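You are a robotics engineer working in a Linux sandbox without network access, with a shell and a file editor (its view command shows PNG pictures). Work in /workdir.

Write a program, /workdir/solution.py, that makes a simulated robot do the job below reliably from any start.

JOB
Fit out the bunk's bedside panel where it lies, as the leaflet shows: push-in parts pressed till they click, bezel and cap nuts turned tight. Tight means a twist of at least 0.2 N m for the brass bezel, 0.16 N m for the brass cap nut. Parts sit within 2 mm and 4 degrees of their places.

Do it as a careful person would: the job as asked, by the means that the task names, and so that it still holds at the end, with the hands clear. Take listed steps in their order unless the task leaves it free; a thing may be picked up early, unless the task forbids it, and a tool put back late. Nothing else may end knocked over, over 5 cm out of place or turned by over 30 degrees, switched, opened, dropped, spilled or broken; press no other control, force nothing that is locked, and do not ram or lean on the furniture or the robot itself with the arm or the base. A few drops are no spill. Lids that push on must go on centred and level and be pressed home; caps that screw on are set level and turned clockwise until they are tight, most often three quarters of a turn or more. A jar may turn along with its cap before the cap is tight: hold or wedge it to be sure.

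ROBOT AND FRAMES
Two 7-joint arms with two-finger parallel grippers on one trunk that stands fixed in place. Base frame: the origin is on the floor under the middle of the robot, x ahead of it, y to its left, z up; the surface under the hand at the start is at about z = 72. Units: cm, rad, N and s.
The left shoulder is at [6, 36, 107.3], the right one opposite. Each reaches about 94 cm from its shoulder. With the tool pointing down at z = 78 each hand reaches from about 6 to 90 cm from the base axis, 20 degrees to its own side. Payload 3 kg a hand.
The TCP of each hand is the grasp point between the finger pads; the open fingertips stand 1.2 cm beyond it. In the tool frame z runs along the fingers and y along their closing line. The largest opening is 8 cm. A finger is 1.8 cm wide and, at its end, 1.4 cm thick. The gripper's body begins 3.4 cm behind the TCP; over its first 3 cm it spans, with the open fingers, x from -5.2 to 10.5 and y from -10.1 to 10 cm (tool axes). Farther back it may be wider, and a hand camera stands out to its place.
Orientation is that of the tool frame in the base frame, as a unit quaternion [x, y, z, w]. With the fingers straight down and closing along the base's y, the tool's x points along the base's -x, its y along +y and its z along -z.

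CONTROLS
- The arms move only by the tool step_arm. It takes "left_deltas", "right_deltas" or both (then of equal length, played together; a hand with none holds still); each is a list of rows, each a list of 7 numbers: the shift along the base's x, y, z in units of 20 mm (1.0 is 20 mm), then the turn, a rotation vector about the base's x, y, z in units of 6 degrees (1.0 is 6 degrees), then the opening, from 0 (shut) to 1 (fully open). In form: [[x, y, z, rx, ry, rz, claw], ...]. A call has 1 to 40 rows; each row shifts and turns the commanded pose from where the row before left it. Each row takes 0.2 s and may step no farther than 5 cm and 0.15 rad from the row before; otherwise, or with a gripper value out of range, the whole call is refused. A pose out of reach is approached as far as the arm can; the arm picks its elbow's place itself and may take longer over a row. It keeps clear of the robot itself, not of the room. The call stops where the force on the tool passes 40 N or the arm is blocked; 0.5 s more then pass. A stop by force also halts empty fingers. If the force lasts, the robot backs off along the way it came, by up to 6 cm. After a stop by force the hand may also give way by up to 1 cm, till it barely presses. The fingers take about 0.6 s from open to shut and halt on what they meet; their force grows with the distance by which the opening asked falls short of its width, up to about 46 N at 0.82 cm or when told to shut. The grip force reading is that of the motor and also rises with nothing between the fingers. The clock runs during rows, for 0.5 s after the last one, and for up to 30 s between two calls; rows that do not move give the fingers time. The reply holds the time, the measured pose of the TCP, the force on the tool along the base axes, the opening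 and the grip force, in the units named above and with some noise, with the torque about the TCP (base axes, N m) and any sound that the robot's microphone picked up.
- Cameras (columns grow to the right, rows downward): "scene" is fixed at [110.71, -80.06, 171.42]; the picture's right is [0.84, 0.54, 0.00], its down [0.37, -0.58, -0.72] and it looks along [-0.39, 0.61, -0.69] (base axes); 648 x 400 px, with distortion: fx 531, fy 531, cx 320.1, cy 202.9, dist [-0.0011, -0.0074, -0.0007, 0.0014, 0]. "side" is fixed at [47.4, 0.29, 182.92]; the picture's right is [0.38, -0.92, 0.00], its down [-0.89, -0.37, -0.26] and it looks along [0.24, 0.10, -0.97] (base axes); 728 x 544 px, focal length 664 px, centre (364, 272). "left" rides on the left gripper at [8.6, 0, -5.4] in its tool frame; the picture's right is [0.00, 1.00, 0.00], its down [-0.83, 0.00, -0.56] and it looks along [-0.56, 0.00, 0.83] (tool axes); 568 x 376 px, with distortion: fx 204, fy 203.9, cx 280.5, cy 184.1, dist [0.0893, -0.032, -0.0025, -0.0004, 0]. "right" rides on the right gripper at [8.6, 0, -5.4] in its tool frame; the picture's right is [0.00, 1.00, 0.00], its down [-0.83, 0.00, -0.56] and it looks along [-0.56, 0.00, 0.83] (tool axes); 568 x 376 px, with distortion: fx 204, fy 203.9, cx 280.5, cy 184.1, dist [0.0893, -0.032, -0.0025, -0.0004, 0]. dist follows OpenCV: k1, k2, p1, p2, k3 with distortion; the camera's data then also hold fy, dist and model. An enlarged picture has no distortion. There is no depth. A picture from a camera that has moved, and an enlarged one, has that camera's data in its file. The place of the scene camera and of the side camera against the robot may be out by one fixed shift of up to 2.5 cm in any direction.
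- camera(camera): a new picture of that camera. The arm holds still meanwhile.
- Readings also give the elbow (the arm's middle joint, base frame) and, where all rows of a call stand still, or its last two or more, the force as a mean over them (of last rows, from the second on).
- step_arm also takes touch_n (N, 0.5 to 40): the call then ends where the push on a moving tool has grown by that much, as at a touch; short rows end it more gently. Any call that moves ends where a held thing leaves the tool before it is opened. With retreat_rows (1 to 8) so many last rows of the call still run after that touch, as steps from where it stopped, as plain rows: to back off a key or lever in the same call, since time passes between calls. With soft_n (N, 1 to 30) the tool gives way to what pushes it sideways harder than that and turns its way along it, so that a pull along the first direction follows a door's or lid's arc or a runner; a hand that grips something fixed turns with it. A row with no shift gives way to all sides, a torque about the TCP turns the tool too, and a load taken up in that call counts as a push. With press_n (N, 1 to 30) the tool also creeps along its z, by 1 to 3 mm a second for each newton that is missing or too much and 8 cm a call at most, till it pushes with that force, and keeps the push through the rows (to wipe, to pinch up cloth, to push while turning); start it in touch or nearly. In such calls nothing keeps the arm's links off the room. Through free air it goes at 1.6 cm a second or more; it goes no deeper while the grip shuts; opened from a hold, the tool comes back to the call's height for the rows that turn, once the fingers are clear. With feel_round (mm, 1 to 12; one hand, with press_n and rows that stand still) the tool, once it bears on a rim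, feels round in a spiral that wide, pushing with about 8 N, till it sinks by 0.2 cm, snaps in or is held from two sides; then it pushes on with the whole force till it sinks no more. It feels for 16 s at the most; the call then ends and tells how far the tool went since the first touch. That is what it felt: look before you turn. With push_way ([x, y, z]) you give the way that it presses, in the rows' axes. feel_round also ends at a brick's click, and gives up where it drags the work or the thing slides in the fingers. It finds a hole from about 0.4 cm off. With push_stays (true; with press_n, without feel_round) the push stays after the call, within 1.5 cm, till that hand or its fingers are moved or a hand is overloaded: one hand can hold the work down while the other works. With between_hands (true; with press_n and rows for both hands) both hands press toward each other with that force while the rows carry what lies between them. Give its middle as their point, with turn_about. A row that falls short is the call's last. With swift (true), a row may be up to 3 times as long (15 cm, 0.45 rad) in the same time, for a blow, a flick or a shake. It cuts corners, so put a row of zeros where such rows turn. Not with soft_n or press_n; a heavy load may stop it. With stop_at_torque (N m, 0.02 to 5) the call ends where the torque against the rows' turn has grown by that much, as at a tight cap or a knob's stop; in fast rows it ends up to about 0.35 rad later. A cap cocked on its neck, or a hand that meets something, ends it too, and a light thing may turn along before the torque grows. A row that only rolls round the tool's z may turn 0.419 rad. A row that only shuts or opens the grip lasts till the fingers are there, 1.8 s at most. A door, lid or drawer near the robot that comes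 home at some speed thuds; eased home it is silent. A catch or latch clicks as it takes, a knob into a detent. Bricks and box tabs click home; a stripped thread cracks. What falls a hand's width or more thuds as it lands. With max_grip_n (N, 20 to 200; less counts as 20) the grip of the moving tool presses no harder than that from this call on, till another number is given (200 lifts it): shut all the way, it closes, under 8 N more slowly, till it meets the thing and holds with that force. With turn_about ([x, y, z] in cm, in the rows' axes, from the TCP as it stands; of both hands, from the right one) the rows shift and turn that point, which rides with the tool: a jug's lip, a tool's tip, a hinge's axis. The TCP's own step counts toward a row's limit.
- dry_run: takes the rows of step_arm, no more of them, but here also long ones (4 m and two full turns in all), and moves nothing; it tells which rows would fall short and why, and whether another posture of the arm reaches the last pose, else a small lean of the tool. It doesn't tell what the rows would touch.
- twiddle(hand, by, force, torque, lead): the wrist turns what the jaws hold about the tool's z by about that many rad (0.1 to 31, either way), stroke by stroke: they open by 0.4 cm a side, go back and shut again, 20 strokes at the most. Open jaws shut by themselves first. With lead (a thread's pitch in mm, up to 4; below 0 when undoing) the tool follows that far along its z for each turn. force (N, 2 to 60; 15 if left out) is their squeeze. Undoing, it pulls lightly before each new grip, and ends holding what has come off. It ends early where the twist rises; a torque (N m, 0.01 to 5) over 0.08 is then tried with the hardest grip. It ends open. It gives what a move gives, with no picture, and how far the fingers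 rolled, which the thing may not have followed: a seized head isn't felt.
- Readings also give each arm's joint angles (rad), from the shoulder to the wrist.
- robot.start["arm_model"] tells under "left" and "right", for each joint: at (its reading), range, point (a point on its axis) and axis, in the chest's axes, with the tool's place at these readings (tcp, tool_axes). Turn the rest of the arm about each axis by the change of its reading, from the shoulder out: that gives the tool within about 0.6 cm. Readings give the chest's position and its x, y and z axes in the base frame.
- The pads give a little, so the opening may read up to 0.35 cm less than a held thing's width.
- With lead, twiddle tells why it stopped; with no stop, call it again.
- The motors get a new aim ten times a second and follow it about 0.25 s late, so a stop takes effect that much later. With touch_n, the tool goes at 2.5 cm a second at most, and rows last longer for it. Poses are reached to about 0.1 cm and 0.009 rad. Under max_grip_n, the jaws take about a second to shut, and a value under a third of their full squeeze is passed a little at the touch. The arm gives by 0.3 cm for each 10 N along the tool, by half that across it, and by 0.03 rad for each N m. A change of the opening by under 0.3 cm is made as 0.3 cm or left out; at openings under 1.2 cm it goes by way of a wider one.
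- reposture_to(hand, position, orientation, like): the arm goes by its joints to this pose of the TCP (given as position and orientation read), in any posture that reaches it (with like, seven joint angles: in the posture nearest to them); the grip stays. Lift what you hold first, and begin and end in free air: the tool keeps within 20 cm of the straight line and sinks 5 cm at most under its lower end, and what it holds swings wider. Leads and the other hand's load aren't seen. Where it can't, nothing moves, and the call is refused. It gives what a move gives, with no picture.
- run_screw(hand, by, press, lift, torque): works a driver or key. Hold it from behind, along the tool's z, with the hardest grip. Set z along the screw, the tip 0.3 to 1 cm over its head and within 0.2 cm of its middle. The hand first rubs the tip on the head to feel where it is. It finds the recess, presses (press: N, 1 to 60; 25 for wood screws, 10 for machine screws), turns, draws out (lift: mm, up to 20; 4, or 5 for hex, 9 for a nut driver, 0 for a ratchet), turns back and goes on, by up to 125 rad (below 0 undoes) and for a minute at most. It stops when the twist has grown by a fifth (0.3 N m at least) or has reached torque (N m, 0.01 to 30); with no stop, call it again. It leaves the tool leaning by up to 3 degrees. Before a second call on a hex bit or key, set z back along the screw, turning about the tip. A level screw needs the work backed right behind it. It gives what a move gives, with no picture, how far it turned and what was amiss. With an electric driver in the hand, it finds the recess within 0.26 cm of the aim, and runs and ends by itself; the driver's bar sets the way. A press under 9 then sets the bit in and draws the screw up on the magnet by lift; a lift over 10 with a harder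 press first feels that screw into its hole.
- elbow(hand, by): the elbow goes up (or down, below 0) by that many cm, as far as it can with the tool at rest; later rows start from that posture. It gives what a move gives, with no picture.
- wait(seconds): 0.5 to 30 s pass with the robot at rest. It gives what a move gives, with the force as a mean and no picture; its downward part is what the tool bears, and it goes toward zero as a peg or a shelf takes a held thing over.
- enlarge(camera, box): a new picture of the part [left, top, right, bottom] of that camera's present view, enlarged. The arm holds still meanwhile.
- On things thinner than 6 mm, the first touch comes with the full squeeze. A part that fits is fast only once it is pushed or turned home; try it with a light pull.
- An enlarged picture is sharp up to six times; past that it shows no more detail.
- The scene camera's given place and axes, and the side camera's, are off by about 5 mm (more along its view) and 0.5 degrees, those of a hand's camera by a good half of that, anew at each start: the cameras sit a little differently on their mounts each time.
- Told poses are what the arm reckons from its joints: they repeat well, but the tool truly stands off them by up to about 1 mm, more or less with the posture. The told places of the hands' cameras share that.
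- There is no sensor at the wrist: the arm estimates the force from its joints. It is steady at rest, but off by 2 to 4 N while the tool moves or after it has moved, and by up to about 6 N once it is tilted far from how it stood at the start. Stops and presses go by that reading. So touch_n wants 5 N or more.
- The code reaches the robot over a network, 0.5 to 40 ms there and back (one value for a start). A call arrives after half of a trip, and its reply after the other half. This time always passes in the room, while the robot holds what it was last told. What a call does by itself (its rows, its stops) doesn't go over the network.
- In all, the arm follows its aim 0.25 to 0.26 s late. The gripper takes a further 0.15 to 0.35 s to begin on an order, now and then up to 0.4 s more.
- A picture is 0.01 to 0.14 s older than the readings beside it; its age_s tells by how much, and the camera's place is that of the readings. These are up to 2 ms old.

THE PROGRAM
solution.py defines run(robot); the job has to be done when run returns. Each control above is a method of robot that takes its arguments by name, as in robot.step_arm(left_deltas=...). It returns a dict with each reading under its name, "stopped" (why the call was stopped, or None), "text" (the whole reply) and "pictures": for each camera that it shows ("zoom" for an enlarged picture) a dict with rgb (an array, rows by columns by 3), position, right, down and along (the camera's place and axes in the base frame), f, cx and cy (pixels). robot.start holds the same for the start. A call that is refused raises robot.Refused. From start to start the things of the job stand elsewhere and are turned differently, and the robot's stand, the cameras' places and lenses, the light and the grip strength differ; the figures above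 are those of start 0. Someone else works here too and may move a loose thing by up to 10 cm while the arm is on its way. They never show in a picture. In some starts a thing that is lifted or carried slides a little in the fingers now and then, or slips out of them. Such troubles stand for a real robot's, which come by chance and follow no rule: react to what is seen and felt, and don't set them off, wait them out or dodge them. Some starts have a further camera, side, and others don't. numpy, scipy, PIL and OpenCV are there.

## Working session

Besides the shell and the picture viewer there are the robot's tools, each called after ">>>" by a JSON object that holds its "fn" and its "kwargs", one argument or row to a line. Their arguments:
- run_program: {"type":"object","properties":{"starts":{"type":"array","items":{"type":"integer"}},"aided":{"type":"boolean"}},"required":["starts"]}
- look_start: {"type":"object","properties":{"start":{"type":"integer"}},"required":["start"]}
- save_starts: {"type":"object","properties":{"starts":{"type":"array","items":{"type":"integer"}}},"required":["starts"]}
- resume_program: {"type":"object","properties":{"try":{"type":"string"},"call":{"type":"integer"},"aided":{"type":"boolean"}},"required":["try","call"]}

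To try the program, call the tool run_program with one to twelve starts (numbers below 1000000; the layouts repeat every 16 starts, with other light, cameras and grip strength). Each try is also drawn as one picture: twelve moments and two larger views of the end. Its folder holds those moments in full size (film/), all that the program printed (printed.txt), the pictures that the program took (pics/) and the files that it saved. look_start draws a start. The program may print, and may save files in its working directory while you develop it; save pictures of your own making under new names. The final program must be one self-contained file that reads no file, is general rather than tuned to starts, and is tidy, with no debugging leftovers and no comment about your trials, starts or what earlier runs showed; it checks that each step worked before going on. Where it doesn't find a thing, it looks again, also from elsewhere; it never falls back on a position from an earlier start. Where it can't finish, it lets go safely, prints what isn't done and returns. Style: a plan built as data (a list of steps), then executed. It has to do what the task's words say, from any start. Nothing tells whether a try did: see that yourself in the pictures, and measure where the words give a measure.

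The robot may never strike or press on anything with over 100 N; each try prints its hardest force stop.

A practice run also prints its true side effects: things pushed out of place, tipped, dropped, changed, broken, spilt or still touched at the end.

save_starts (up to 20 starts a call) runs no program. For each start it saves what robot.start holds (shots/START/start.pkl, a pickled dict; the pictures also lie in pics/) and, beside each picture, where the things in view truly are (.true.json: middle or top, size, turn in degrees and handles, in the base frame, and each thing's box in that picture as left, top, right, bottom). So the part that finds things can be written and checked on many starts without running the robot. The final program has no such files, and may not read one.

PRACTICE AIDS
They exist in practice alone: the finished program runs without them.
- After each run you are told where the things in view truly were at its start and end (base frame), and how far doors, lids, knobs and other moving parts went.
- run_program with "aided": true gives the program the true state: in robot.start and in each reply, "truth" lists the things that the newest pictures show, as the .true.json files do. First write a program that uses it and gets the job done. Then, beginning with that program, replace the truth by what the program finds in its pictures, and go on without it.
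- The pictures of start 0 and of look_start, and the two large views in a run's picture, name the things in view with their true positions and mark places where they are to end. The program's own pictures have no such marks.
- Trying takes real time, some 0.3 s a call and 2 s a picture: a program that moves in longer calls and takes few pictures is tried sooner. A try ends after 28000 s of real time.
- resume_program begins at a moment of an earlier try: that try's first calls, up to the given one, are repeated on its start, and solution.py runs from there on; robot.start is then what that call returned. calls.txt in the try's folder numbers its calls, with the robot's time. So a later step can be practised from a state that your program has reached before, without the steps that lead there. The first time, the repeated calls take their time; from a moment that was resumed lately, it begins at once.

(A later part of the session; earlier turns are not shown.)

```bash
cd /workdir && cat src/e_arm.py src/g_bench.py
```

```text
# ----------------------------------------------------------------- the arms

DOWN = np.diag([-1.0, 1.0, -1.0])
UPPER_ARM, FOREARM, FOREARM_BEND, WRIST_OFFSET, HAND_LENGTH = 32.66, 39.28, 0.212, 8.8, 20.7
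ROLL_MIDDLE, ROLL_RANGE = -0.785, 2.862
OPEN = 8.0


class Trouble(Exception):
    """Something did not go as it was meant to."""


class DeadEnd(Trouble):
    """A trouble that no further attempt will mend."""


def pointing(p, yaw, tilt=0.0):
    """A pose with the fingers down; a tilt above zero lowers the camera's side."""
    return pose(p, turn(Z, yaw) @ turn(Y, -tilt) @ DOWN)


def lean_of(tools):
    return angle_between(tools[..., :3, 2], -Z)


def swing_and_yaw(tool):
    """An orientation as a yaw that is followed by a swing, given as a rotation vector."""
    swing = unit(np.cross(-Z, tool[:3, 2])) * np.radians(lean_of(tool))
    return swing, heading(-Rotation.from_rotvec(-swing).apply(tool[:3, 0]))


def dot(a, b):
    return (a * b).sum(-1, keepdims=True)


@dataclass
class Posture:
    """The arm with its elbow up."""
    slack: np.ndarray   # what is left of its reach
    twist: np.ndarray   # joint 5
    bend: np.ndarray    # joint 6
    roll: np.ndarray    # joint 7, from the middle of its range
    housing: np.ndarray  # points along the axis of joint 6

    @property
    def cost(self):
        room = ROLL_RANGE - abs(self.roll)
        possible = (self.slack > 0.08) & (self.slack < 45) & (room > 0.25) & (self.bend > 0.15) & (abs(self.twist) < 1.9)
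        strain = (0.6 / np.maximum(self.slack + 0.1, 0.1) + np.clip(1 - room / 0.7, 0, 1)
                  + 3 * np.clip(0.5 - self.bend, 0, 1) + 2 * np.clip(abs(self.twist) - 1.3, 0, 1))
        return np.where(possible, strain, np.inf)


class Arm:
    def __init__(self, robot, readings, catches, name):
        self.robot, self.readings, self.catches, self.name = robot, readings, catches, name
        self.side = 1 if name == "left" else -1
        self.shoulder = np.add(readings["chest position"], (6, 36 * self.side, 0))
        self.lens = robot.start["pictures"][name]
        self.told_offset = self.pose[:3, 3] - (camera_pose(self.lens) @ inv(MOUNT))[:3, 3]
        self.mount, self.table_rgb = MOUNT.copy(), None
        self.asked, self.parked, self.strayed = OPEN, False, False
        self.held, self.grip = None, None  # the part in the hand, and its pose in the tool's frame

    def call(self, control, **arguments):
        reply = getattr(self.robot, control)(**arguments)
        self.readings.update(reply)
        heard = " ".join(re.findall(r"^heard:.*", reply["text"], re.MULTILINE))
        self.catches += [sound != "pop" for sound in re.findall("snap|click|pop", heard)]
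        if self.held:
            self.held.pose = self.pose @ self.grip
        return reply

    def read(self, name):
        return np.array(self.readings[f"{self.name}_{name}"], float)

    @property
    def pose(self):
        return pose(self.read("position"), Rotation.from_quat(self.read("orientation")).as_matrix())

    @property
    def joints(self):
        return self.read("joint angles")

    @property
    def opening(self):
        return float(self.read("gripper_width"))

    @property
    def gripping(self):
        return self.opening > 0.25

    def posture(self, tools):
        x, z = tools[..., :3, 0], tools[..., :3, 2]
        flange = tools[..., :3, 3] - HAND_LENGTH * z - self.shoulder
        forearm = offset = unit(flange * [1, 1, 0])
        for _ in range(7):
            before, offset = offset, unit(forearm - dot(forearm, z) * z)
            wrist = flange - WRIST_OFFSET * offset
            reach, out = norm(wrist)[..., None], unit(wrist * [1, 1, 0])
            cosine = (FOREARM ** 2 + reach ** 2 - UPPER_ARM ** 2) / (2 * FOREARM * reach)
            slope = np.arcsin(wrist[..., 2:] / reach) - np.arccos(np.clip(cosine, -1, 1)) - FOREARM_BEND
            forearm = np.cos(slope) * out + np.sin(slope) * Z
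        level = np.cross(Z, out)
        twist = np.arctan2(dot(z, level), dot(z, np.cross(level, forearm)))
        roll = -self.side * np.arctan2(dot(x, np.cross(offset, z)), -dot(x, offset))
        roll = np.radians(wrapped(np.degrees(roll - ROLL_MIDDLE)))
        housing = np.stack([self.shoulder + wrist + side * np.cross(offset, z) for side in (-7, 0, 7)], -2)
        bend = np.arctan2(dot(forearm, offset), dot(forearm, z)) * (dot(offset, before) > 0.99)
        return Posture(UPPER_ARM + FOREARM - reach[..., 0], twist[..., 0], bend[..., 0], roll[..., 0], housing)

    def way(self, start, goal, stride=3.5):
        """Poses that lead from one pose to another, with the yaw going the way that the wrist allows."""
        (swing0, yaw0), (swing1, yaw1) = swing_and_yaw(start), swing_and_yaw(goal)
        ends = np.array([start, goal])
        bearings, rolls = heading(ends[:, :3, 3] - self.shoulder), np.degrees(self.posture(ends).roll)
        foreseen = bearings[1] - bearings[0] + self.side * (rolls[1] - rolls[0])
        spin = foreseen + wrapped(yaw1 - yaw0 - foreseen)
        shift, angle = goal[:3, 3] - start[:3, 3], norm(swing1 - swing0) + np.radians(abs(spin))
        rows = int(np.ceil(max(norm(shift) / stride, angle / 0.14, 1)))
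        return [pose(start[:3, 3] + t * shift, Rotation.from_rotvec(swing0 + t * (swing1 - swing0)).as_matrix()
                     @ turn(Z, yaw0 + t * spin) @ DOWN) for t in np.arange(1, rows + 1) / rows]

    def follow(self, poses, opening=None, **options):
        """Moves through poses, one to a row, and gives the robot's reply."""
        self.asked, self.parked = self.asked if opening is None else opening, False
        rows = [[*(b[:3, 3] - a[:3, 3]) / 2, *np.degrees(rotvec(b[:3, :3] @ a[:3, :3].T)) / 6, self.asked / OPEN]
                for a, b in zip([self.pose, *poses], poses)]
        for i in range(0, len(rows), 40):
            reply = self.call("step_arm", **{f"{self.name}_deltas": np.array(rows[i:i + 40]).tolist()}, **options)
            if reply["stopped"]:
                break
        return reply

    def go(self, goal, opening=None, stride=2.0, rest=1, **options):
        """Moves in a straight line."""
        return self.follow(self.way(self.pose, goal, stride) + [goal] * rest, opening, **options)

    def stay(self, rows, opening=None, **options):
        return self.follow([self.pose] * rows, opening, **options)

    def lookout(self, x, y, z, yaw, tilt):
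        return pointing((x, y * self.side, z), yaw * self.side, tilt)

    def lookouts(self, spot, z, ways):
        """Poses over a spot, or as near to it as the arm reaches with ease."""
        out = (spot - self.shoulder) * [1, 1, 0]
        x, y, _ = self.shoulder + unit(out) * min(norm(out), 72)
        return [pointing((x, y, z + higher), heading(out) + self.side * yaw, tilt) for yaw, tilt, higher in ways]

    def picture(self, box):
        box = [int(round(edge)) for edge in box]
        return View(self.call("enlarge", camera=self.name, box=box)["pictures"]["zoom"], self)

    def wide(self):
        return self.picture([0, 0, *self.lens["rgb"].shape[1::-1]])

    def zoom(self, points, margin=0.5):
        """An enlarged picture that holds the points and so many centimetres around them."""
        lens, size = self.lens, np.array(self.lens["rgb"].shape[1::-1])
        P = apply(inv(self.pose @ self.mount), points)
        depth = np.maximum(P[:, 2:], 1.0)
        flat = np.clip(P[:, :2] / depth, -1.3, 1.3)
        r2, (k1, k2) = np.minimum(dot(flat, flat), 2.5), lens["dist"][:2]
        uv = flat * (1 + k1 * r2 + k2 * r2 ** 2) * lens["f"] + [lens["cx"], lens["cy"]]
        reach = margin * lens["f"] / depth
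        low, high = np.clip((uv - reach).min(0), 0, size), np.clip((uv + reach).max(0), 0, size)
        half = size / 2 * np.clip(((high - low) / size).max(), 1 / 6, 1)
        middle = np.clip((low + high) / 2, half, size - half)
        return self.picture([*middle - half, *middle + half])


# ------------------------------------------------- going about and looking

# Where a hand looks from: x, y towards its own side, z, its yaw towards its own side, and its tilt.
PARKED, PARKED_JOINTS = (56, 62, 98, -30, 0), [-0.48, 0.17, 0, 2.1, 0, 0.86, -1.0]
OVERVIEW = [(70, 45, 100, 0, -15), (70, 20, 100, 0, -15)]
LOOKOUTS = [OVERVIEW + [(68, -2, 98, 0, -15)],
            [(74, 8, 93, -90, -15), (74, 35, 93, -90, -15), (60, 60, 96, 0, -15)],
            [(58, 30, 92, 0, -15), (58, 2, 92, 0, -15), (72, 20, 95, 90, -20)]]
# How a hand looks at a spot: its yaw from the shoulder's bearing towards its own side, its tilt, and how much higher.
CLOSE_LOOKS = [(0, -15, 0), (-80, -10, 0), (70, -10, 0)]
ALL_ROUND = [(70, 15, 2), (0, -15, 6), (-60, 10, 0), (-125, -10, 4)]


class Bench:
    """The two arms and what they know of the things before them."""

    def __init__(self, robot):
        readings = dict(robot.start)
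        self.catches = []  # for each catch that was heard lately: whether it took or let go
        self.arms = [Arm(robot, readings, self.catches, name) for name in ("left", "right")]
        self.world = World()
        self.unfinished = None  # the move that a trouble has broken off

    def travel(self, arm, goal, opening=None):
        """Goes up, over and down to a pose, once the other arm is out of the way."""
        for other in self.arms:
            if not other.parked and (other is not arm or arm.strayed or abs(arm.joints[2]) > 0.9):
                self.park(other)
        self.cross(arm, goal, opening)

    def cross(self, arm, goal, opening=None):
        start = arm.pose
        way = Heights(self.world, [arm.held]).cruise(arm, [start, *arm.way(start, goal, 3.0)])
        up, over = way[0], way[-1]
        if up[2, 3] > start[2, 3] + 0.15:
            self.reach(arm, up)
        self.reach(arm, over, opening, way)
        if opening is not None and abs(arm.opening - opening) > 0.4:
            arm.stay(2, opening)
        if over[2, 3] > goal[2, 3] + 0.15:
            self.reach(arm, goal)

    @staticmethod
    def reach(arm, goal, opening=None, via=()):
        """Moves to a pose in free air, straight or by way of others, and makes sure that it got there."""
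        for way in (via, ()):
            reply = arm.follow([*way, goal], opening) if way else arm.go(goal, opening, stride=3.0)
            off = inv(goal) @ arm.pose
            if reply["stopped"]:
                raise Trouble(f"the {arm.name} arm was stopped: {reply['stopped']}")
            if norm(off[:3, 3]) < 0.5 and norm(rotvec(off[:3, :3])) < 0.05:
                return
        arm.strayed = True
        raise Trouble(f"the {arm.name} arm fell short of a pose")

    def park(self, arm):
        """Takes an arm out of the way, and brings its joints back if they have strayed."""
        goal = arm.lookout(*PARKED)
        if arm.strayed:
            arm.go(raised(arm.pose, max(goal[2, 3] - arm.pose[2, 3], 0)))
        else:
            self.cross(arm, goal, None if arm.held else OPEN)
        if arm.strayed or abs(arm.joints[2]) > 0.3 or arm.joints[1] < 0:
            with suppress(arm.robot.Refused):
                arm.call("reposture_to", hand=arm.name, position=goal[:3, 3].tolist(),
                         orientation=Rotation.from_matrix(goal[:3, :3]).as_quat().tolist(), like=PARKED_JOINTS)
        arm.parked, arm.strayed = norm(arm.pose[:3, 3] - goal[:3, 3]) < 5, False

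    def nearest_arm(self, spot):
        return min(self.arms, key=lambda arm: norm(arm.shoulder - spot))

    @property
    def busy_first(self):
        return sorted(self.arms, key=lambda arm: arm.parked)

    def look_from(self, arm, lookout):
        self.travel(arm, lookout, OPEN)
        return arm.wide()

    def survey(self):
        """Finds the panel, gauges the cameras on it, and finds everything else."""
        world, views = self.world, []
        for arm in self.arms:
            views += [self.look_from(arm, arm.lookout(*at)) for at in OVERVIEW]
            table = grid(spread(55, 90, 1), arm.side * spread(10, 60, 1), [world.table_z])
            seen = views[-2].project(table[views[-2].sees(table, [])])
            arm.table_rgb = np.median(sample(views[-2].levels[0], seen[None])[0], 0)
        inner = views[1::2]
        world.set_panel(self.find_fixture(inner, world.panel, PANEL_HEIGHT, (64, 80), (-28, 28), 30))
        gauged = {arm: self.gauge_camera(arm, [view for view in views if view.arm is arm]) for arm in self.arms[::-1]}
        twist = sum(twist for twist, _ in gauged.values()) / 2
        world.set_panel(world.panel.pose @ motion(twist))
        views = [view for _, own in gauged.values() for view in own]
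        y = world.panel.pose[1, 3]
        for body, xs, ys, most in ((world.leaflet, (86, 106), (y - 14, y + 14), 27),
                                   (world.rack, (64, 90), (y + 24, y + 44), 15),
                                   (world.block, (64, 90), (y - 44, y - 22), 15)):
            body.pose = self.find_fixture(views, body, 0, xs, ys, most)
        for name, slot in RACK_SLOTS.items():
            world.loose(name)[0].pose = world.rack.pose @ slot
        for arm in self.arms:
            for at in OVERVIEW[::-1]:
                self.take_stock(self.look_from(arm, arm.lookout(*at)), steepest=50)
        self.gauge_fixture(world.block)

    def look_round(self, spot, points, margin):
        """Enlarged pictures of some points from three sides."""
        arm, views = self.nearest_arm(spot), []
        for at in arm.lookouts(spot, spot[2] + 13, CLOSE_LOOKS):
            self.travel(arm, at, OPEN)
            views.append(arm.zoom(points, margin))
        return views

    def gauge_fixture(self, body):
        """Corrects the pose of a thing on the table."""
        views = self.look_round(body.middle, apply(body.pose, body.shape.corners), 1.5)
        for shift, degrees in ((0.6, 5), (0.15, 1.5)):
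            body.pose = settle_lying(views, body, self.world.bodies([body]), shift, degrees, 0.02, 0.02).move @ body.pose

    def find_fixture(self, views, body, z, xs, ys, most_yaw):
        """Searches a region of the table for a large thing, by its colour and then by its edges."""
        world, spot = self.world, np.array([np.mean(xs), np.mean(ys), self.world.table_z])
        views = sorted(views, key=lambda view: norm(view.project(spot) - view.centre))[:4]
        scans = [Scan(view, world) for view in views]
        found = body.at(find_large(scans, body, world.table_z + z, xs, ys, (-most_yaw, most_yaw)))
        return settle_lying(views, found, world.bodies(), 0.5, 2.0, 0.02, 0.02).move @ found.pose

    def gauge_camera(self, arm, views):
        """Fits a camera's mount to views of the panel from all round; gives the panel's correction and the views."""
        panel = self.world.panel
        lookouts = arm.lookouts(panel.pose[:3, 3] - 2 * X, panel.pose[2, 3] + 15, ALL_ROUND)
        views = views + [self.look_from(arm, at) for at in lookouts]
        seen = panel.at(panel.pose)
        for _ in range(2):
            sigma = np.r_[twist_spread(0.5, (0.02, 0.02, 1)), twist_spread(0.25, 0.3)]
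            fit = Fitter(views, [seen], [], seen.pose, sigma).best()
            seen.pose, arm.mount = fit.move @ seen.pose, arm.mount @ motion(fit.twist[6:])
        if fit.quality < 0.5:
            raise Trouble("the panel was not found")
        change = inv(panel.pose) @ seen.pose
        return np.r_[change[:3, 3], rotvec(change[:3, :3])], views

    def take_stock(self, view, steepest=70):
        """Forgets the parts that a wide view shows to be gone, and looks closely at what it cannot explain.

        Gives the patches that are still unexplained then.
        """
        world, arm = self.world, view.arm
        scan = Scan(view, world)
        for part in world.loose():
            if part.pose is not None and part is not arm.held and scan.shows(part) is False:
                part.forget()
        tried, riddles = [], []
        while missing := [part for part in world.loose() if part.pose is None]:
            blobs = [blob for blob in Scan(view, world).blobs({part.colour for part in missing})
                     if angle_between(blob.middle - view.eye, -Z) < steepest
                     and all(hue != blob.hue or norm(blob.middle - spot) > 1.5 for hue, spot in tried)]
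            if not blobs:
                break
            tried.append((blobs[0].hue, blobs[0].middle))
            close = Scan(arm.zoom(blobs[0].behind, 1.5), world)
            blob = min((blob for blob in close.blobs({part.colour for part in missing}) if blob.hue == blobs[0].hue),
                       key=lambda blob: norm(blob.middle - blobs[0].middle) - np.sqrt(blob.area), default=None)
            match = blob and identify(close, blob, {part.name for part in world.loose()})
            for part in [part for part in missing if match and match.good and part.name == match.name][:1]:
                part.pose = match.pose
                break
            else:
                riddles.append(blobs[0])
        return riddles

    def examine(self, part, spot):
        """Looks from three sides for a part that may lie or lean in any way near a spot."""
        views, hints = self.look_round(spot, spot[None], part.shape.radius + 3), [part.pose] * (part.pose is not None)
        part.forget()
        match = Search([Scan(view, self.world) for view in views], part, spot, Heights(self.world)).best(*hints)
        if match.quality > 0.45 and match.cover > 0.1:
            part.pose, part.examined = match.pose, True

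    def find(self, parts):
        """Those of some parts whose place is known; if none, looks round where they were and all over the table."""
        lookouts = [(arm, at) for part in parts if part.last_seen is not None
                    for arm in [self.nearest_arm(part.last_seen)] for at in arm.lookouts(part.last_seen, 93, CLOSE_LOOKS)]
        lookouts += [(arm, arm.lookout(*at)) for group in LOOKOUTS for arm in self.busy_first for at in group]
        spots = []
        for arm, at in lookouts:
            if all(part.pose is None for part in parts):
                view = self.look_from(arm, at)
                for blob in self.take_stock(view):
                    spot = view.on_level(blob.uv, blob.middle[2] + 1.2).mean(0)
                    if (all(part.pose is None for part in parts) and SPEAKS[parts[0].colour][blob.hue] == 1
                            and blob.area > 0.7 * parts[0].shape.radius and all(norm(spot - old) > 3 for old in spots)):
                        spots.append(spot)
                        self.examine(parts[0], spot)
        if all(part.pose is None for part in parts):
            raise DeadEnd(f"the {parts[0].name} is nowhere to be seen")
        return [part for part in parts if part.pose is not None]
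```

```bash
cd /workdir && cat src/f_planner.py
```

```text
# -------------------------------------------------------- room for the hand

def ring(r, z):
    return np.array([turn(Z, a) @ (r, 0, z) for a in range(0, 360, 30)])


FINGER_POINTS = np.vstack([grid([-0.9, 0, 0.9], [0, 0.72, 1.45], [1.2]),
                           grid([-0.9, 0.9], [0, 0.72, 1.45], [0.3, -0.6]),
                           grid([-1.1, 0, 1.1], [2.05], [-1.4]), grid([-1.2, 0, 1.2], [1.2, 2.0, 2.7], [-2.3])])
BODY_POINTS = np.vstack([grid([-2, 0, 2], spread(-10, 10, 1.7), [-3.45]),
                         grid([-2.2, 2.2], spread(-10, 10, 2), [-7, -10.5]),
                         grid([-5.2, -3.6], [-1.5, 0, 1.5], [-4.2, -6.3, -8.5]),
                         *[grid([x], [-1.3, 0, 1.3], [z]) for x, z in ((9.64, -4.7), (7.56, -6.1), (11.04, -6.77))],
                         [(4.5, 0, -8.3), (6.5, 0, -7.3)], ring(4.7, -11), ring(4.7, -14), ring(4.7, -17)])
SLIDE = 2.8  # how much lower a part may come to hang when it slides in the fingers
CELL, MAP_CORNER, MAP_CELLS = 0.1, np.array([30.0, -85.0]), np.array([1000, 1700])


def finger_points(tools, widths, gaps):
    """Points around the room that the fingers sweep between a width and a wider gap."""
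    half = np.where(FINGER_POINTS[:, 1] > 0.3, np.reshape(gaps, (-1, 1)), np.reshape(widths, (-1, 1))) / 2
    one = FINGER_POINTS + half[..., None] * Y
    return apply(tools, np.concatenate([one, one * [1, -1, 1]], 1))


def cells_of(P):
    return np.clip(np.rint((P[..., :2] - MAP_CORNER) / CELL).astype(int), 0, MAP_CELLS - 1)


@cache
def tops_of(shape, packed_pose):
    """The cells that a shape covers and its height over each."""
    body = Body("", shape, "", np.frombuffer(packed_pose).reshape(4, 4))
    cells = cells_of(apply(body.pose, shape.corners))
    rows, columns = (np.arange(low, high + 1) for low, high in zip(cells.min(0), cells.max(0)))
    spots = grid(rows, columns, [0]) * CELL + [*MAP_CORNER, 150]
    tops = 150 - body.cast(spots, np.tile(-Z, (len(spots), 1)))
    return np.ix_(rows, columns), tops.reshape(len(rows), len(columns))


class Heights:
    """How high things stand over each spot, with narrow and wide margins around them."""

    def __init__(self, world, but=(), coming=()):
        self.floor = world.table_z
        self.exact = np.full(MAP_CELLS, self.floor, np.float32)
        for body in [*world.bodies(but), *coming]:
            window, tops = tops_of(body.shape, body.pose.tobytes())
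            self.exact[window] = np.maximum(self.exact[window], tops)
        self.tight, self.roomy, self.wide = (cv2.dilate(self.exact, np.ones((n, n), np.uint8)) for n in (3, 15, 81))

    @staticmethod
    def over(tops, P):
        cells = cells_of(P)
        return P[..., 2] - tops[cells[..., 0], cells[..., 1]]

    def room(self, arm, tools, widths, gaps):
        """How far each tool could sink before it comes too near to something, and what crowding costs."""
        fingers, body = finger_points(tools, widths, gaps), apply(tools, BODY_POINTS)
        tips = self.over(self.tight, fingers).min(1)
        hand = np.minimum(self.over(self.roomy, body).min(1),
                          self.over(self.wide, arm.posture(tools).housing).min(1) - 5.6)
        beside = self.over(self.roomy, fingers).min(1) < np.minimum(tips, 0.3) - 0.1
        crowding = 0.8 * beside + 0.5 * np.clip((0.3 - tips) / 0.2, 0, 1) + 2 * np.clip((0.8 - hand) / 0.55, 0, 1)
        return np.minimum(tips - 0.1, hand - 0.25), crowding

    def clear_above(self, arm, tool, least):
        """The pose so far above another, or farther, at which the fingers have room at any opening."""
        gaps = spread(0, OPEN, 1)
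        return raised(tool, max(least, 0.5 - self.room(arm, np.array([tool] * len(gaps)), gaps, gaps)[0].min()))

    def hidden(self, tools, spot):
        """Whether something stands between the hand's camera and a spot."""
        eyes = apply(tools, MOUNT[:3, 3])[:, None]
        return self.over(self.tight, spot + spread(0.15, 0.9, 0.07)[:, None] * (eyes - spot)).min(1) < 0

    def cruise(self, arm, way):
        """The poses of a way, raised until the hand and what it holds clear everything.

        A part is carried no higher than it has to be, so that it does not fall far if it slips.
        """
        tools = np.array(way)
        hand = [finger_points(tools, 0, OPEN), finger_points(tools, 0, arm.opening), apply(tools, BODY_POINTS)]
        load = [apply(tools @ arm.grip, arm.held.shape.hull)] if arm.held else []
        near = cv2.dilate(self.roomy, np.ones((21, 21), np.uint8))
        room = np.min([np.minimum(self.over(near, P) - margin, P[..., 2] - self.floor - 4.3).min(1)
                       for points, margin in ((hand, 1.2), (load, SLIDE)) for P in points], 0)
        rows = np.arange(len(way))
        fall = (1.5 if arm.held else 0) * np.maximum(abs(rows - rows[:, None]) - 1, 0)
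        levels = (np.where(room < 0, tools[:, 2, 3] - room, 0) - fall).max(1)
        return [raised(tool, max(level - tool[2, 3], 0)) for tool, level in zip(way, levels)]


# ------------------------------------------------------------------- grasps

@dataclass
class Grasps:
    tools: np.ndarray   # in the part's frame
    widths: np.ndarray
    gaps: np.ndarray    # the opening with which the fingers come and go
    costs: np.ndarray


class Contact:
    """How the pads of many tools meet a shape when they close on it from a gap."""

    def __init__(self, shape, tools, gap=OPEN, spacing=0.3):
        pad = grid(spread(-0.85, 0.85, spacing), [0], spread(-0.55, 1.15, spacing))
        lines = np.repeat(tools[:, :3, 1], len(pad), 0)
        depths = [shape.cast(apply(tools, pad + side * gap / 2 * Y).reshape(-1, 3), -side * lines) for side in (1, -1)]
        faces = gap / 2 - np.minimum(depths, 99).reshape(2, len(tools), len(pad))
        outer = faces.max(2)
        touches = faces > outer[..., None] - 0.06
        spots = (touches[..., None] * pad).sum(2) / touches.sum(2)[..., None]
        radii = touches * norm(pad - spots[:, :, None])
        self.tools, self.widths = tools.copy(), outer.sum(0)
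        self.tools[:, :3, 3] += tools[:, :3, 1] * (outer[0] - outer[1])[:, None] / 2
        self.spot, self.skew = spots.mean(0), norm(spots[0] - spots[1])
        self.span, self.moment = radii.max(2).min(0), radii.mean(2).min(0)
        self.hull = apply(np.linalg.inv(self.tools), shape.hull)

    @property
    def sound(self):
        """Whether the pads have a hold and no other part of the hand is in the way."""
        hull = self.hull
        by_finger = hull * [1, 0, 1] + (np.abs(hull) - self.widths[:, None, None] / 2) * Y
        clear = (PALM.distance(hull).min(1) > 0.25) & (norm(hull - MOUNT[:3, 3]).min(1) > 3.0)
        for link, T in FINGER[1:]:
            clear &= link.distance(apply(inv(T), by_finger)).min(1) > 0
        return clear & (self.widths > 0.4) & (self.widths < OPEN - 0.7) & (self.span > 0.22)

    @property
    def costs(self):
        return 0.5 / (0.25 + self.span) + 0.05 / (0.03 + self.moment) + abs(self.spot[:, 0])


def pinch_grasps(shape, axis, points, web=None):
    """The grasps that close along one axis of a shape, from all round that axis.

    To pinch the web between a pocket and the part's end, the fingers open by just that much and go in from above.
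    """
    tools = np.array([pose(p, np.array([np.cross(y, z), y, z]).T) for p in points for y in (axis, -axis)
                      for z in (turn(axis, a) @ np.roll(axis, 1) for a in range(0, 360, 15))])
    contact = Contact(shape, tools, 2.0 if web else OPEN, 0.15 if web else 0.3)
    tools, widths, sound = contact.tools, contact.widths, contact.sound & (contact.skew < (0.5 if web else 0.1))
    gaps = np.minimum(widths + web if web else np.full(len(tools), np.ptp(shape.hull @ axis) + 1.0), OPEN)
    if web:
        on_the_way = finger_points(tools, gaps, gaps) + grid([0], [-0.15, 0.15], spread(0, 1.5, 0.1))[:, None, None]
        sound &= (shape.distance(on_the_way).min((0, 2)) > -0.02) & (lean_of(tools) < 35)
    lever = norm(np.cross(shape.middle - apply(tools, contact.spot[:, None])[:, 0], tools[:, :3, 1]))
    out_of_sight = np.maximum(contact.hull[..., 0].max(1) - 8.5, 0)
    costs = contact.costs + 0.15 * lever + 0.6 * out_of_sight + 3.0 * bool(web)
    return [values[sound] for values in (tools, widths, gaps, costs)]


@cache
def grasps_of(kind):
    pinches = [pinch_grasps(kind.shape, *pinch) for pinch in kind.pinches]
    return Grasps(*(np.concatenate(values) for values in zip(*pinches)))


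def rough_grasps(part, arms, heights):
    """Grasps for a part at the end of the reach or in a corner: on whatever edges and faces the pads can meet."""
    arm = min(arms, key=lambda arm: norm(arm.shoulder - part.middle))
    points, tools = apply(part.pose, part.shape.hull), []
    far = norm(arm.shoulder - part.middle) > 85
    bearings = heading(part.middle - arm.shoulder) + (spread(-60, 60, 6) if far else spread(-180, 174, 6))
    for bearing, lean, side in itertools.product(bearings, spread(0, 45, 4) if far else (0, 15, 30), (1, -1)):
        own = points @ turn(Z, bearing)
        (near, right, low), (beyond, left, top) = own.min(0), own.max(0)
        if left - right < OPEN - 0.5:
            spots = grid(spread(near, beyond, max(0.35, (beyond - near) / 14)), [(left + right) / 2],
                         spread(low + 1.4, top + 1.1, 0.3)) @ turn(Z, bearing).T
            tools += [pointing(p, bearing + 90 - 90 * side, side * lean) for p in spots]
    tools = np.reshape(tools, (-1, 4, 4))
    tools = tools[np.isfinite(arm.posture(tools).cost)]
    tools = tools[::len(tools) // 12000 + 1]
    extents = np.ptp(tools[:, :3, 1] @ points.T, axis=1)
    tools = tools[heights.room(arm, tools, extents, extents + 1)[0] > 0]
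    contact = Contact(part.shape, inv(part.pose) @ tools[::len(tools) // 2500 + 1], spacing=0.15)
    extents = np.ptp(contact.hull[..., 1], axis=1)
    short, skew = 1 - contact.widths / extents, contact.skew / extents
    sound = contact.sound & (short < 0.06) & (skew < 0.4)
    costs = contact.costs + 30 * short + 3 * skew + 0.3 * abs(contact.hull[..., 0].mean(1))
    best = np.argsort(np.where(sound, costs, np.inf))[:min(sound.sum(), 500)]
    return Grasps(contact.tools[best], contact.widths[best], np.minimum(extents[best] + 1, OPEN), costs[best])


# ---------------------------------------------------------- planning a move

SPINS = np.array([placed(yaw=yaw) for yaw in range(0, 360, 15)])
SPOTS = np.vstack([grid([-9.0, -1.5, 9.0], [-16, -8, 0.5, 8, 16], [0]),
                   grid([-14, -6], [-38, -29, 29, 38], [-PANEL_HEIGHT])])
MOVE_COST = 4.0


@dataclass
class Place:
    """Where a part lies or can be put."""
    pose: np.ndarray
    cost: float = 0.0
    host: Body = None       # what it goes into
    travel: float = 0.0     # how far it goes into that
    hold: float = 0.0       # how far it has to be in before it may be let go
    step: Step = None       # the step of the plan, if this is its seat

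    def poses(self, kind):
        """The poses that all come to the same here."""
        alike = kind.alike if self.step else []
        return self.pose @ (SPINS if kind.round else np.array([np.eye(4), *alike]))


@dataclass
class Move:
    """A part is carried to a place, or, with no width between the fingers, dragged there under their tips."""
    part: Part
    arm: Arm
    grasp: np.ndarray   # the tool's pose in the part's frame
    width: float
    gap: float
    place: Place
    goal: np.ndarray    # the part's pose there
    cost: float
    rough: bool = True  # whether the part may turn as the fingers close
    start: np.ndarray = None  # the part's pose when it was taken up


def cheapest(moves):
    return min((move for move in moves if move and np.isfinite(move.cost)), key=lambda move: move.cost, default=None)


class Planner:
    """Finds the cheapest series of moves that brings a part to its seat, with room for what is coming."""

    def __init__(self, world, arms, part, step, coming=(), gone=()):
        self.world, self.arms, self.part, self.kind = world, arms, part, part.kind
        self.grasps, self.heights = grasps_of(part.kind), Heights(world, [part, *gone], coming)
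        self.seat = Place(world.panel.pose @ step.seat, 0.0, world.panel, step.travel, step.hold, step)

    def rate(self, place, grasps, heights):
        """For each arm and grasp: what it costs to hold the part so at a place, and the tool's pose for that."""
        step, tools = place.step, place.poses(self.kind)[:, None] @ grasps.tools
        leans, rolls = lean_of(tools), abs(tools[..., 2, 1])
        most = 61 if step is None else 1 if step.how == "screw" else 46
        spare = place.travel - place.hold if step and step.how != "screw" else 0
        foot = place.pose[:3, 3] + place.travel * Z if place.host else apply(place.pose, self.kind.shape.middle)
        costs = np.full((len(self.arms), *leans.shape), np.inf)
        for a, arm in enumerate(self.arms):
            k, g = np.nonzero((leans < most) & (rolls < (0.2 if place.host else 0.55)))
            strain = arm.posture(tools[k, g]).cost
            k, g, strain = (values[np.isfinite(strain)] for values in (k, g, strain))
            if len(k):
                room, crowding = heights.room(arm, tools[k, g], grasps.widths[g], grasps.gaps[g])
                blind = heights.hidden(pose((place.travel + 2) * Z) @ tools[k, g], foot + 0.3 * Z)
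                overhead = norm((apply(tools[k, g], MOUNT[:3, 3]) - foot)[:, :2]) < 3
                sight = np.array([leans[k, g], rolls[k, g], np.maximum(-tools[k, g, 2, 0], 0), blind, overhead]).T @ (
                    (0.17, 8, 4, 3, 0) if step else (0.015, 8, 0.5, 1.5, 4 * bool(place.host)))
                short = (room < 0) * (1 - 0.5 * room)
                turning = (8 * norm(grasps.tools[g, :2, 3]) + 2 * strain) * bool(step and step.how == "screw")
                costs[a, k, g] = np.where(room < -spare, np.inf, strain + crowding + sight + short + turning)
        return costs.min(1), tools[costs.argmin(1), np.arange(len(grasps.tools))]

    def stations(self, rests):
        """The places where the part can be put down to be gripped anew."""
        kind, heights, places = self.kind, self.heights, []
        for rest, spot in itertools.product(rests, SPOTS):
            hull = apply(rest, kind.shape.hull)
            feet, on_end = hull[hull[:, 2] < 0.06], abs(rest[2, 2]) > 0.9
            footing = np.ptp(feet[:, :2], axis=0).max() / hull[:, 2].max()
            for yaw in [] if footing < 0.2 else [0] if kind.round and on_end else range(0, 360, 30):
                T = self.world.panel.pose @ placed(*spot, yaw)
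                borne = (np.abs(heights.over(heights.exact, apply(T, feet))) < 0.1).mean() > 0.95
                if borne and heights.over(heights.roomy, apply(T, hull)).min() > -0.05 and self.on_table(apply(T, hull)):
                    places.append(Place(T @ rest, 1.5 * (kind.round and not on_end) + 3 * (footing < 0.48)))
        if self.part.name == "peg":
            block = self.world.block
            places += [Place(block.pose @ placed(0, y, 0.4), 0.0, block, 1.4, 1.2) for y in (-2.4, 2.4)]
        return places

    def on_table(self, points):
        return apply(inv(self.world.panel.pose), points)[:, 0].min() > -18.5

    def routes(self, rests):
        """Places to go to, each with the least cost of the moves that are still needed from there."""
        places = [self.seat, *self.stations(rests)]
        holds = np.array([self.rate(place, self.grasps, self.heights)[0] for place in places])
        costs, onward = [place.cost for place in places], np.r_[0, np.full(len(places) - 1, np.inf)]
        for _ in range(4):
            ends = (holds + (onward + costs)[:, None, None]).min(0) + self.grasps.costs + MOVE_COST
            onward[1:] = (holds[1:] + ends).min((1, 2))
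        return [(cost, place) for cost, place in zip(onward + costs, places) if np.isfinite(cost)]

    def grip_cost(self, shift=0.0):
        """What it costs to grip the part where it lies, or after a shift."""
        picks, _ = self.rate(Place(shifted(self.part.pose, shift)), self.grasps, self.heights)
        return (picks + self.grasps.costs).min()

    def best_move(self, routes, grasps, heights):
        part, best = self.part, None
        picks, pick_tools = self.rate(Place(part.pose), grasps, heights)
        for tool in part.failures:
            picks += 3.0 * (np.abs(pick_tools - tool).max((2, 3)) < 0.5)
        picks += grasps.costs + MOVE_COST
        for onward, place in sorted(routes, key=lambda route: route[0]):
            if onward + picks.min() >= (best.cost if best else np.inf):
                break
            holds, tools = self.rate(place, grasps, self.heights)
            a, g = np.unravel_index((picks + holds).argmin(), picks.shape)
            grasp = inv(part.pose) @ pick_tools[a, g]
            best = cheapest([best, Move(part, self.arms[a], grasp, grasps.widths[g], grasps.gaps[g], place,
                                        tools[a, g] @ inv(grasp), picks[a, g] + holds[a, g] + onward,
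                                        grasps is not self.grasps)])
        return best

    def plan(self, aside=False):
        """The move to make next, or None if the part cannot be brought to its seat."""
        kind, up, panel_z = self.kind, self.part.pose[2, :3], self.world.panel.pose[2, 3]
        heights = Heights(self.world, [self.part]) if aside else self.heights
        direct = None if aside else self.best_move([(0, self.seat)], self.grasps, heights)
        if direct and direct.cost < 9.5:
            return direct

        def as_it_lies(T):
            return T[2, :3] @ up > 0.9 or kind.round and abs(T[2, 2] - up[2]) < 0.2

        for rests in ([rest for rest in kind.rests if rest[2, 2] > 0.99 or as_it_lies(rest)], kind.rests):
            routes = self.routes(rests)
            if aside:
                routes = [(cost + 5 * (place.pose[2, 3] > panel_z - 0.1), place) for cost, place in routes
                          if not place.step]
            move = self.best_move(routes, self.grasps, heights)
            if routes and (move is None or move.arm.posture(self.part.pose @ move.grasp).slack < 0.5):
                rough = rough_grasps(self.part, self.arms, heights)
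                level = [(cost, place) for cost, place in routes if not place.host and as_it_lies(place.pose)]
                move = cheapest([move, self.best_move(level, rough, heights) if len(rough.tools) else None])
            if move:
                return move
        return None

    def drag(self):
        """A move that drags the part to where it can be gripped, or None."""
        part, heights, moves = self.part, self.heights, []
        hull = apply(part.pose, part.shape.hull)
        crown = hull[hull[:, 2] > hull[:, 2].max() - 0.1].mean(0)
        tools = np.array([pointing(crown, yaw, tilt) @ pose((-0.9 * np.sign(tilt), 0, -1.2))
                          for yaw in range(0, 360, 30) for tilt in range(-45, 46, 15)])
        for far, bearing in itertools.product((2, 3.5, 6, 9), range(0, 360, 20)):
            shift = turn(Z, bearing) @ (far, 0, 0)
            free = heights.over(heights.exact, hull + spread(0.1, 1, 0.1)[:, None, None] * shift).min() > -0.15
            grip = self.grip_cost(shift) if free and self.on_table(hull + shift) else np.inf
            for arm in self.arms if np.isfinite(grip) else []:
                costs = grip + 0.2 * far + 0.02 * lean_of(tools) + 2 * MOVE_COST
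                for way in (pose(t * shift) @ tools for t in (0, 0.5, 1)):
                    room, crowding = heights.room(arm, way, 0, 0)
                    costs += np.where(room > 0, (arm.posture(way).cost + crowding) / 3, np.inf)
                goal = shifted(part.pose, shift)
                moves.append(Move(part, arm, inv(part.pose) @ tools[costs.argmin()], 0, 0, Place(goal), goal, costs.min()))
        return cheapest(moves)

    def somewhere(self, move):
        """A move that puts the part down from the grip in which it is held."""
        grasp = inv(move.arm.grip)
        grasps = Grasps(grasp[None], np.array([move.width]), np.array([move.gap]), np.zeros(1))
        a, moves = self.arms.index(move.arm), []
        for place in self.stations(self.kind.rests):
            holds, tools = self.rate(place, grasps, self.heights)
            cost = holds[a, 0] + place.cost + 0.05 * norm(place.pose[:3, 3] - self.part.middle)
            if not place.host:
                moves.append(replace(move, grasp=grasp, place=place, goal=tools[a, 0] @ inv(grasp), cost=cost, rough=True))
        return cheapest(moves) or replace(move, grasp=grasp, place=Place(move.start), goal=move.start, rough=True)
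```

```bash
cd /workdir && cat src/h_hands.py
```

```text
# ---------------------------------------------------- taking up and carrying

CARRYING_GRIP, FULL_GRIP = 20, 200


class Hands(Bench):
    """Takes parts up, brings them over their places and lets them go."""

    def sight(self, arm, part, shift, degrees, least):
        """Corrects the pose of a lying part from close by, and makes sure that it lies the way it was thought to."""
        view = arm.zoom(apply(part.pose, part.shape.corners), 2 * shift + 0.4)
        others = self.world.bodies([part])
        fit = settle_lying([view], part, others, shift, degrees)
        if fit.length < 150:
            return True
        part.pose = fit.move @ part.pose
        if fit.quality < (0.3 if part.examined else least) or Scan(view, self.world, [part]).shows(part) is False:
            raise Trouble(f"the {part.name} is not where it was")
        if part.kind.mistakes:
            poses = part.pose @ part.kind.mistakes
            fits = [settle_lying([view], part.at(T), others, 0.06, 0.5) for T in poses]
            part.doubts += np.array([other.evidence - fit.evidence for other in fits]) / view.scale(part.middle)
            if part.doubts.max() > 1.0:
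                likelier = part.doubts.argmax()
                part.pose, part.doubts = fits[likelier].move @ poses[likelier], 0.0
                return False
        return True

    def approach(self, move):
        """Brings the hand close over a part; gives the tool's pose to go to, or None if the part lies another way."""
        arm, part = move.arm, move.part
        self.travel(arm, Heights(self.world).clear_above(arm, part.pose @ move.grasp, 7), OPEN)
        if not self.sight(arm, part, 0.25, 3.0, 0.55):
            return None
        tool = part.pose @ move.grasp
        above = min(depth_below(part, tool, move.gap), 4.5)
        self.reach(arm, raised(tool, arm.pose[2, 3] - tool[2, 3]), move.gap)
        self.reach(arm, raised(tool, above + 0.7))
        if not self.sight(arm, part, 0.08, 1.0, 0.35):
            return None
        tool = part.pose @ move.grasp
        self.reach(arm, raised(tool, above + 0.3))
        return tool

    def drag(self, move):
        """Pulls a part along under the shut fingertips, and looks where it has got to."""
        arm, part = move.arm, move.part
        if (tool := self.approach(move)) is not None:
            arm.go(raised(tool, -0.2), stride=0.3, touch_n=7)
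            arm.stay(5, press_n=7, push_way=[0, 0, -1])
            arm.go(shifted(arm.pose, (move.goal - part.pose)[:3, 3] * [1, 1, 0]), stride=0.3, press_n=7, push_way=[0, 0, -1])
            part.pose = move.goal
            self.look_again(arm, part)

    def look_again(self, arm, part):
        """Draws the empty hand up from a part whose pose is in doubt, and looks for it."""
        self.reach(arm, Heights(self.world).clear_above(arm, arm.pose, 8))
        arm.stay(2, OPEN)
        part.forget()
        self.take_stock(arm.wide())
        self.find([part])
        if not part.examined:
            self.examine(part, part.middle)

    def pick(self, move):
        """Takes a part up; gives False if it turns out to lie another way."""
        arm, part = move.arm, move.part
        if (tool := self.approach(move)) is None:
            return False
        part.failures.append(tool)
        arm.go(tool, stride=0.8, touch_n=10)
        if norm(arm.pose[:3, 3] - tool[:3, 3]) > 0.15:
            arm.go(tool, touch_n=10)
        off = apply(inv(tool), arm.pose[:3, 3])
        if norm(off) > 0.3:
            raise Trouble(f"the fingers met something beside the {part.name}")
        arm.stay(4, 0.0, max_grip_n=CARRYING_GRIP)
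        if not -0.5 < arm.opening - move.width < 0.3:
            raise Trouble(f"the {part.name} was not gripped")
        arm.held, arm.grip, move.start = part, shifted(inv(move.grasp), off * [-1, 0, -1]), part.pose
        if move.place.host and norm((move.goal - part.pose)[:2, 3]) < 1:
            self.draw_out(arm, move)
        self.reach(arm, raised(arm.pose, 2.5))
        part.failures.pop()
        part.examined = False
        return True

    def draw_out(self, arm, move):
        """Takes the held part out of its hole again, with too light a pull to lift the panel."""
        part, free = arm.held, raised(arm.pose, move.place.travel)
        if all(arm.go(free, stride=0.3, touch_n=7)["stopped"] for _ in range(2)):
            self.let_go(arm, part, move.gap)
            raise DeadEnd(f"the {part.name} is stuck")

    def check_grip(self, arm, view):
        """Corrects the pose of the held part in the hand, in which it may have slid or swivelled."""
        part, others, pads = arm.held, self.world.bodies([arm.held]), arm.pose @ pose(0.5 * Z)

        def fitted(view, sigma, slide=np.eye(4)):
            first = pads @ slide @ inv(pads)
            fit = Fitter([view], [part.at(first @ part.pose)], others, pads, twist_spread(*sigma)).best()
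            return replace(fit, move=fit.move @ first)

        def likelier(usual, *unusual):
            other = max(unusual, key=lambda fit: fit.evidence)
            return other if other.evidence > usual.evidence + 0.15 * usual.length else usual

        firm, loose = ((0.08, 0.04, 0.06), (0.4, 0.6, 0.4)), ((0.3, 0.04, 0.3), (0.5, 7, 0.5))
        fit = likelier(fitted(view, firm), fitted(view, loose))
        if fit.quality < 0.55:
            view = arm.zoom(apply(part.pose, part.shape.corners), SLIDE)
            fit = likelier(fitted(view, firm), *[fitted(view, loose, pose(z * Z, turn(Y, swivel)))
                                                 for z in (0, 0.8, 1.6) for swivel in (0, -15, 15, -30, 30)])
        if fit.quality < 0.3:
            raise Trouble(f"the {part.name} does not sit in the fingers as it should")
        part.pose = fit.move @ part.pose
        arm.grip = inv(arm.pose) @ part.pose

    def check_place(self, view, host, spot, doubt, since=np.eye(4)):
        """The motion that takes a host, with the parts fitted to it, to where a view shows it near a spot."""
        world = self.world
        hosts = [host] + [part for part in world.parts if part.fitted and host is world.panel]
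        sigma = twist_spread((doubt, doubt, 0.01), (0.02, 0.02, 0.3))
        seen = [body.at(since @ body.pose) for body in hosts]
        return Fitter([view], seen, world.bodies(hosts), pose(spot), sigma).best().move @ since

    def line_up(self, arm, move):
        """Brings the held part just over its hole, by pictures that show both; gives the tool's pose for its goal."""
        part, place, correction = arm.held, move.place, np.eye(4)
        self.travel(arm, raised(move.goal, place.travel + SLIDE) @ inv(arm.grip))
        for height, doubt in ((0.6, 0.15), (0.3, 0.06)):
            corners = [apply(T, part.shape.corners) for T in (part.pose, raised(move.goal, place.travel - 1))]
            view = arm.zoom(np.vstack(corners), 0.7)
            self.check_grip(arm, view)
            correction = self.check_place(view, place.host, move.goal[:3, 3], doubt, correction)
            self.reach(arm, raised(correction @ move.goal, place.travel + height) @ inv(arm.grip))
        return correction @ move.goal @ inv(arm.grip)

    def let_go(self, arm, part, gap):
        """Opens the fingers and draws them off straight up."""
        arm.held = None
        arm.stay(3, gap)
        self.reach(arm, raised(arm.pose, depth_below(part, arm.pose, gap) + 1.2))

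    def put_down(self, arm, move):
        """Sets the held part on a level surface."""
        part = arm.held
        self.travel(arm, raised(move.goal, SLIDE) @ inv(arm.grip))
        if not move.rough:
            self.check_grip(arm, arm.zoom(apply(part.pose, part.shape.corners), 0.9))
        tool = move.goal @ inv(arm.grip)
        (room,), _ = Heights(self.world, [part]).room(arm, tool[None], move.width, move.gap)
        if not move.rough and (room < -0.4 or np.isinf(arm.posture(tool).cost)):
            raise Trouble(f"the {part.name} cannot be put down there with this grip")
        self.reach(arm, raised(tool, SLIDE))
        for _ in range(2):
            if arm.pose[2, 3] > tool[2, 3] + 0.15:
                arm.go(raised(tool, -0.2), stride=0.4, touch_n=7)
        part.pose = shifted(move.goal, (part.middle - apply(move.goal, part.shape.middle)) * [1, 1, 0])
        arm.grip = inv(arm.pose) @ part.pose
        self.let_go(arm, part, move.gap)


def depth_below(part, tool, gap):
    """How far the fingertips reach down past the top of a part."""
    return max(apply(part.pose, part.shape.hull)[:, 2].max() - finger_points(tool[None], 0, gap)[0, :, 2].min(), 0)
```

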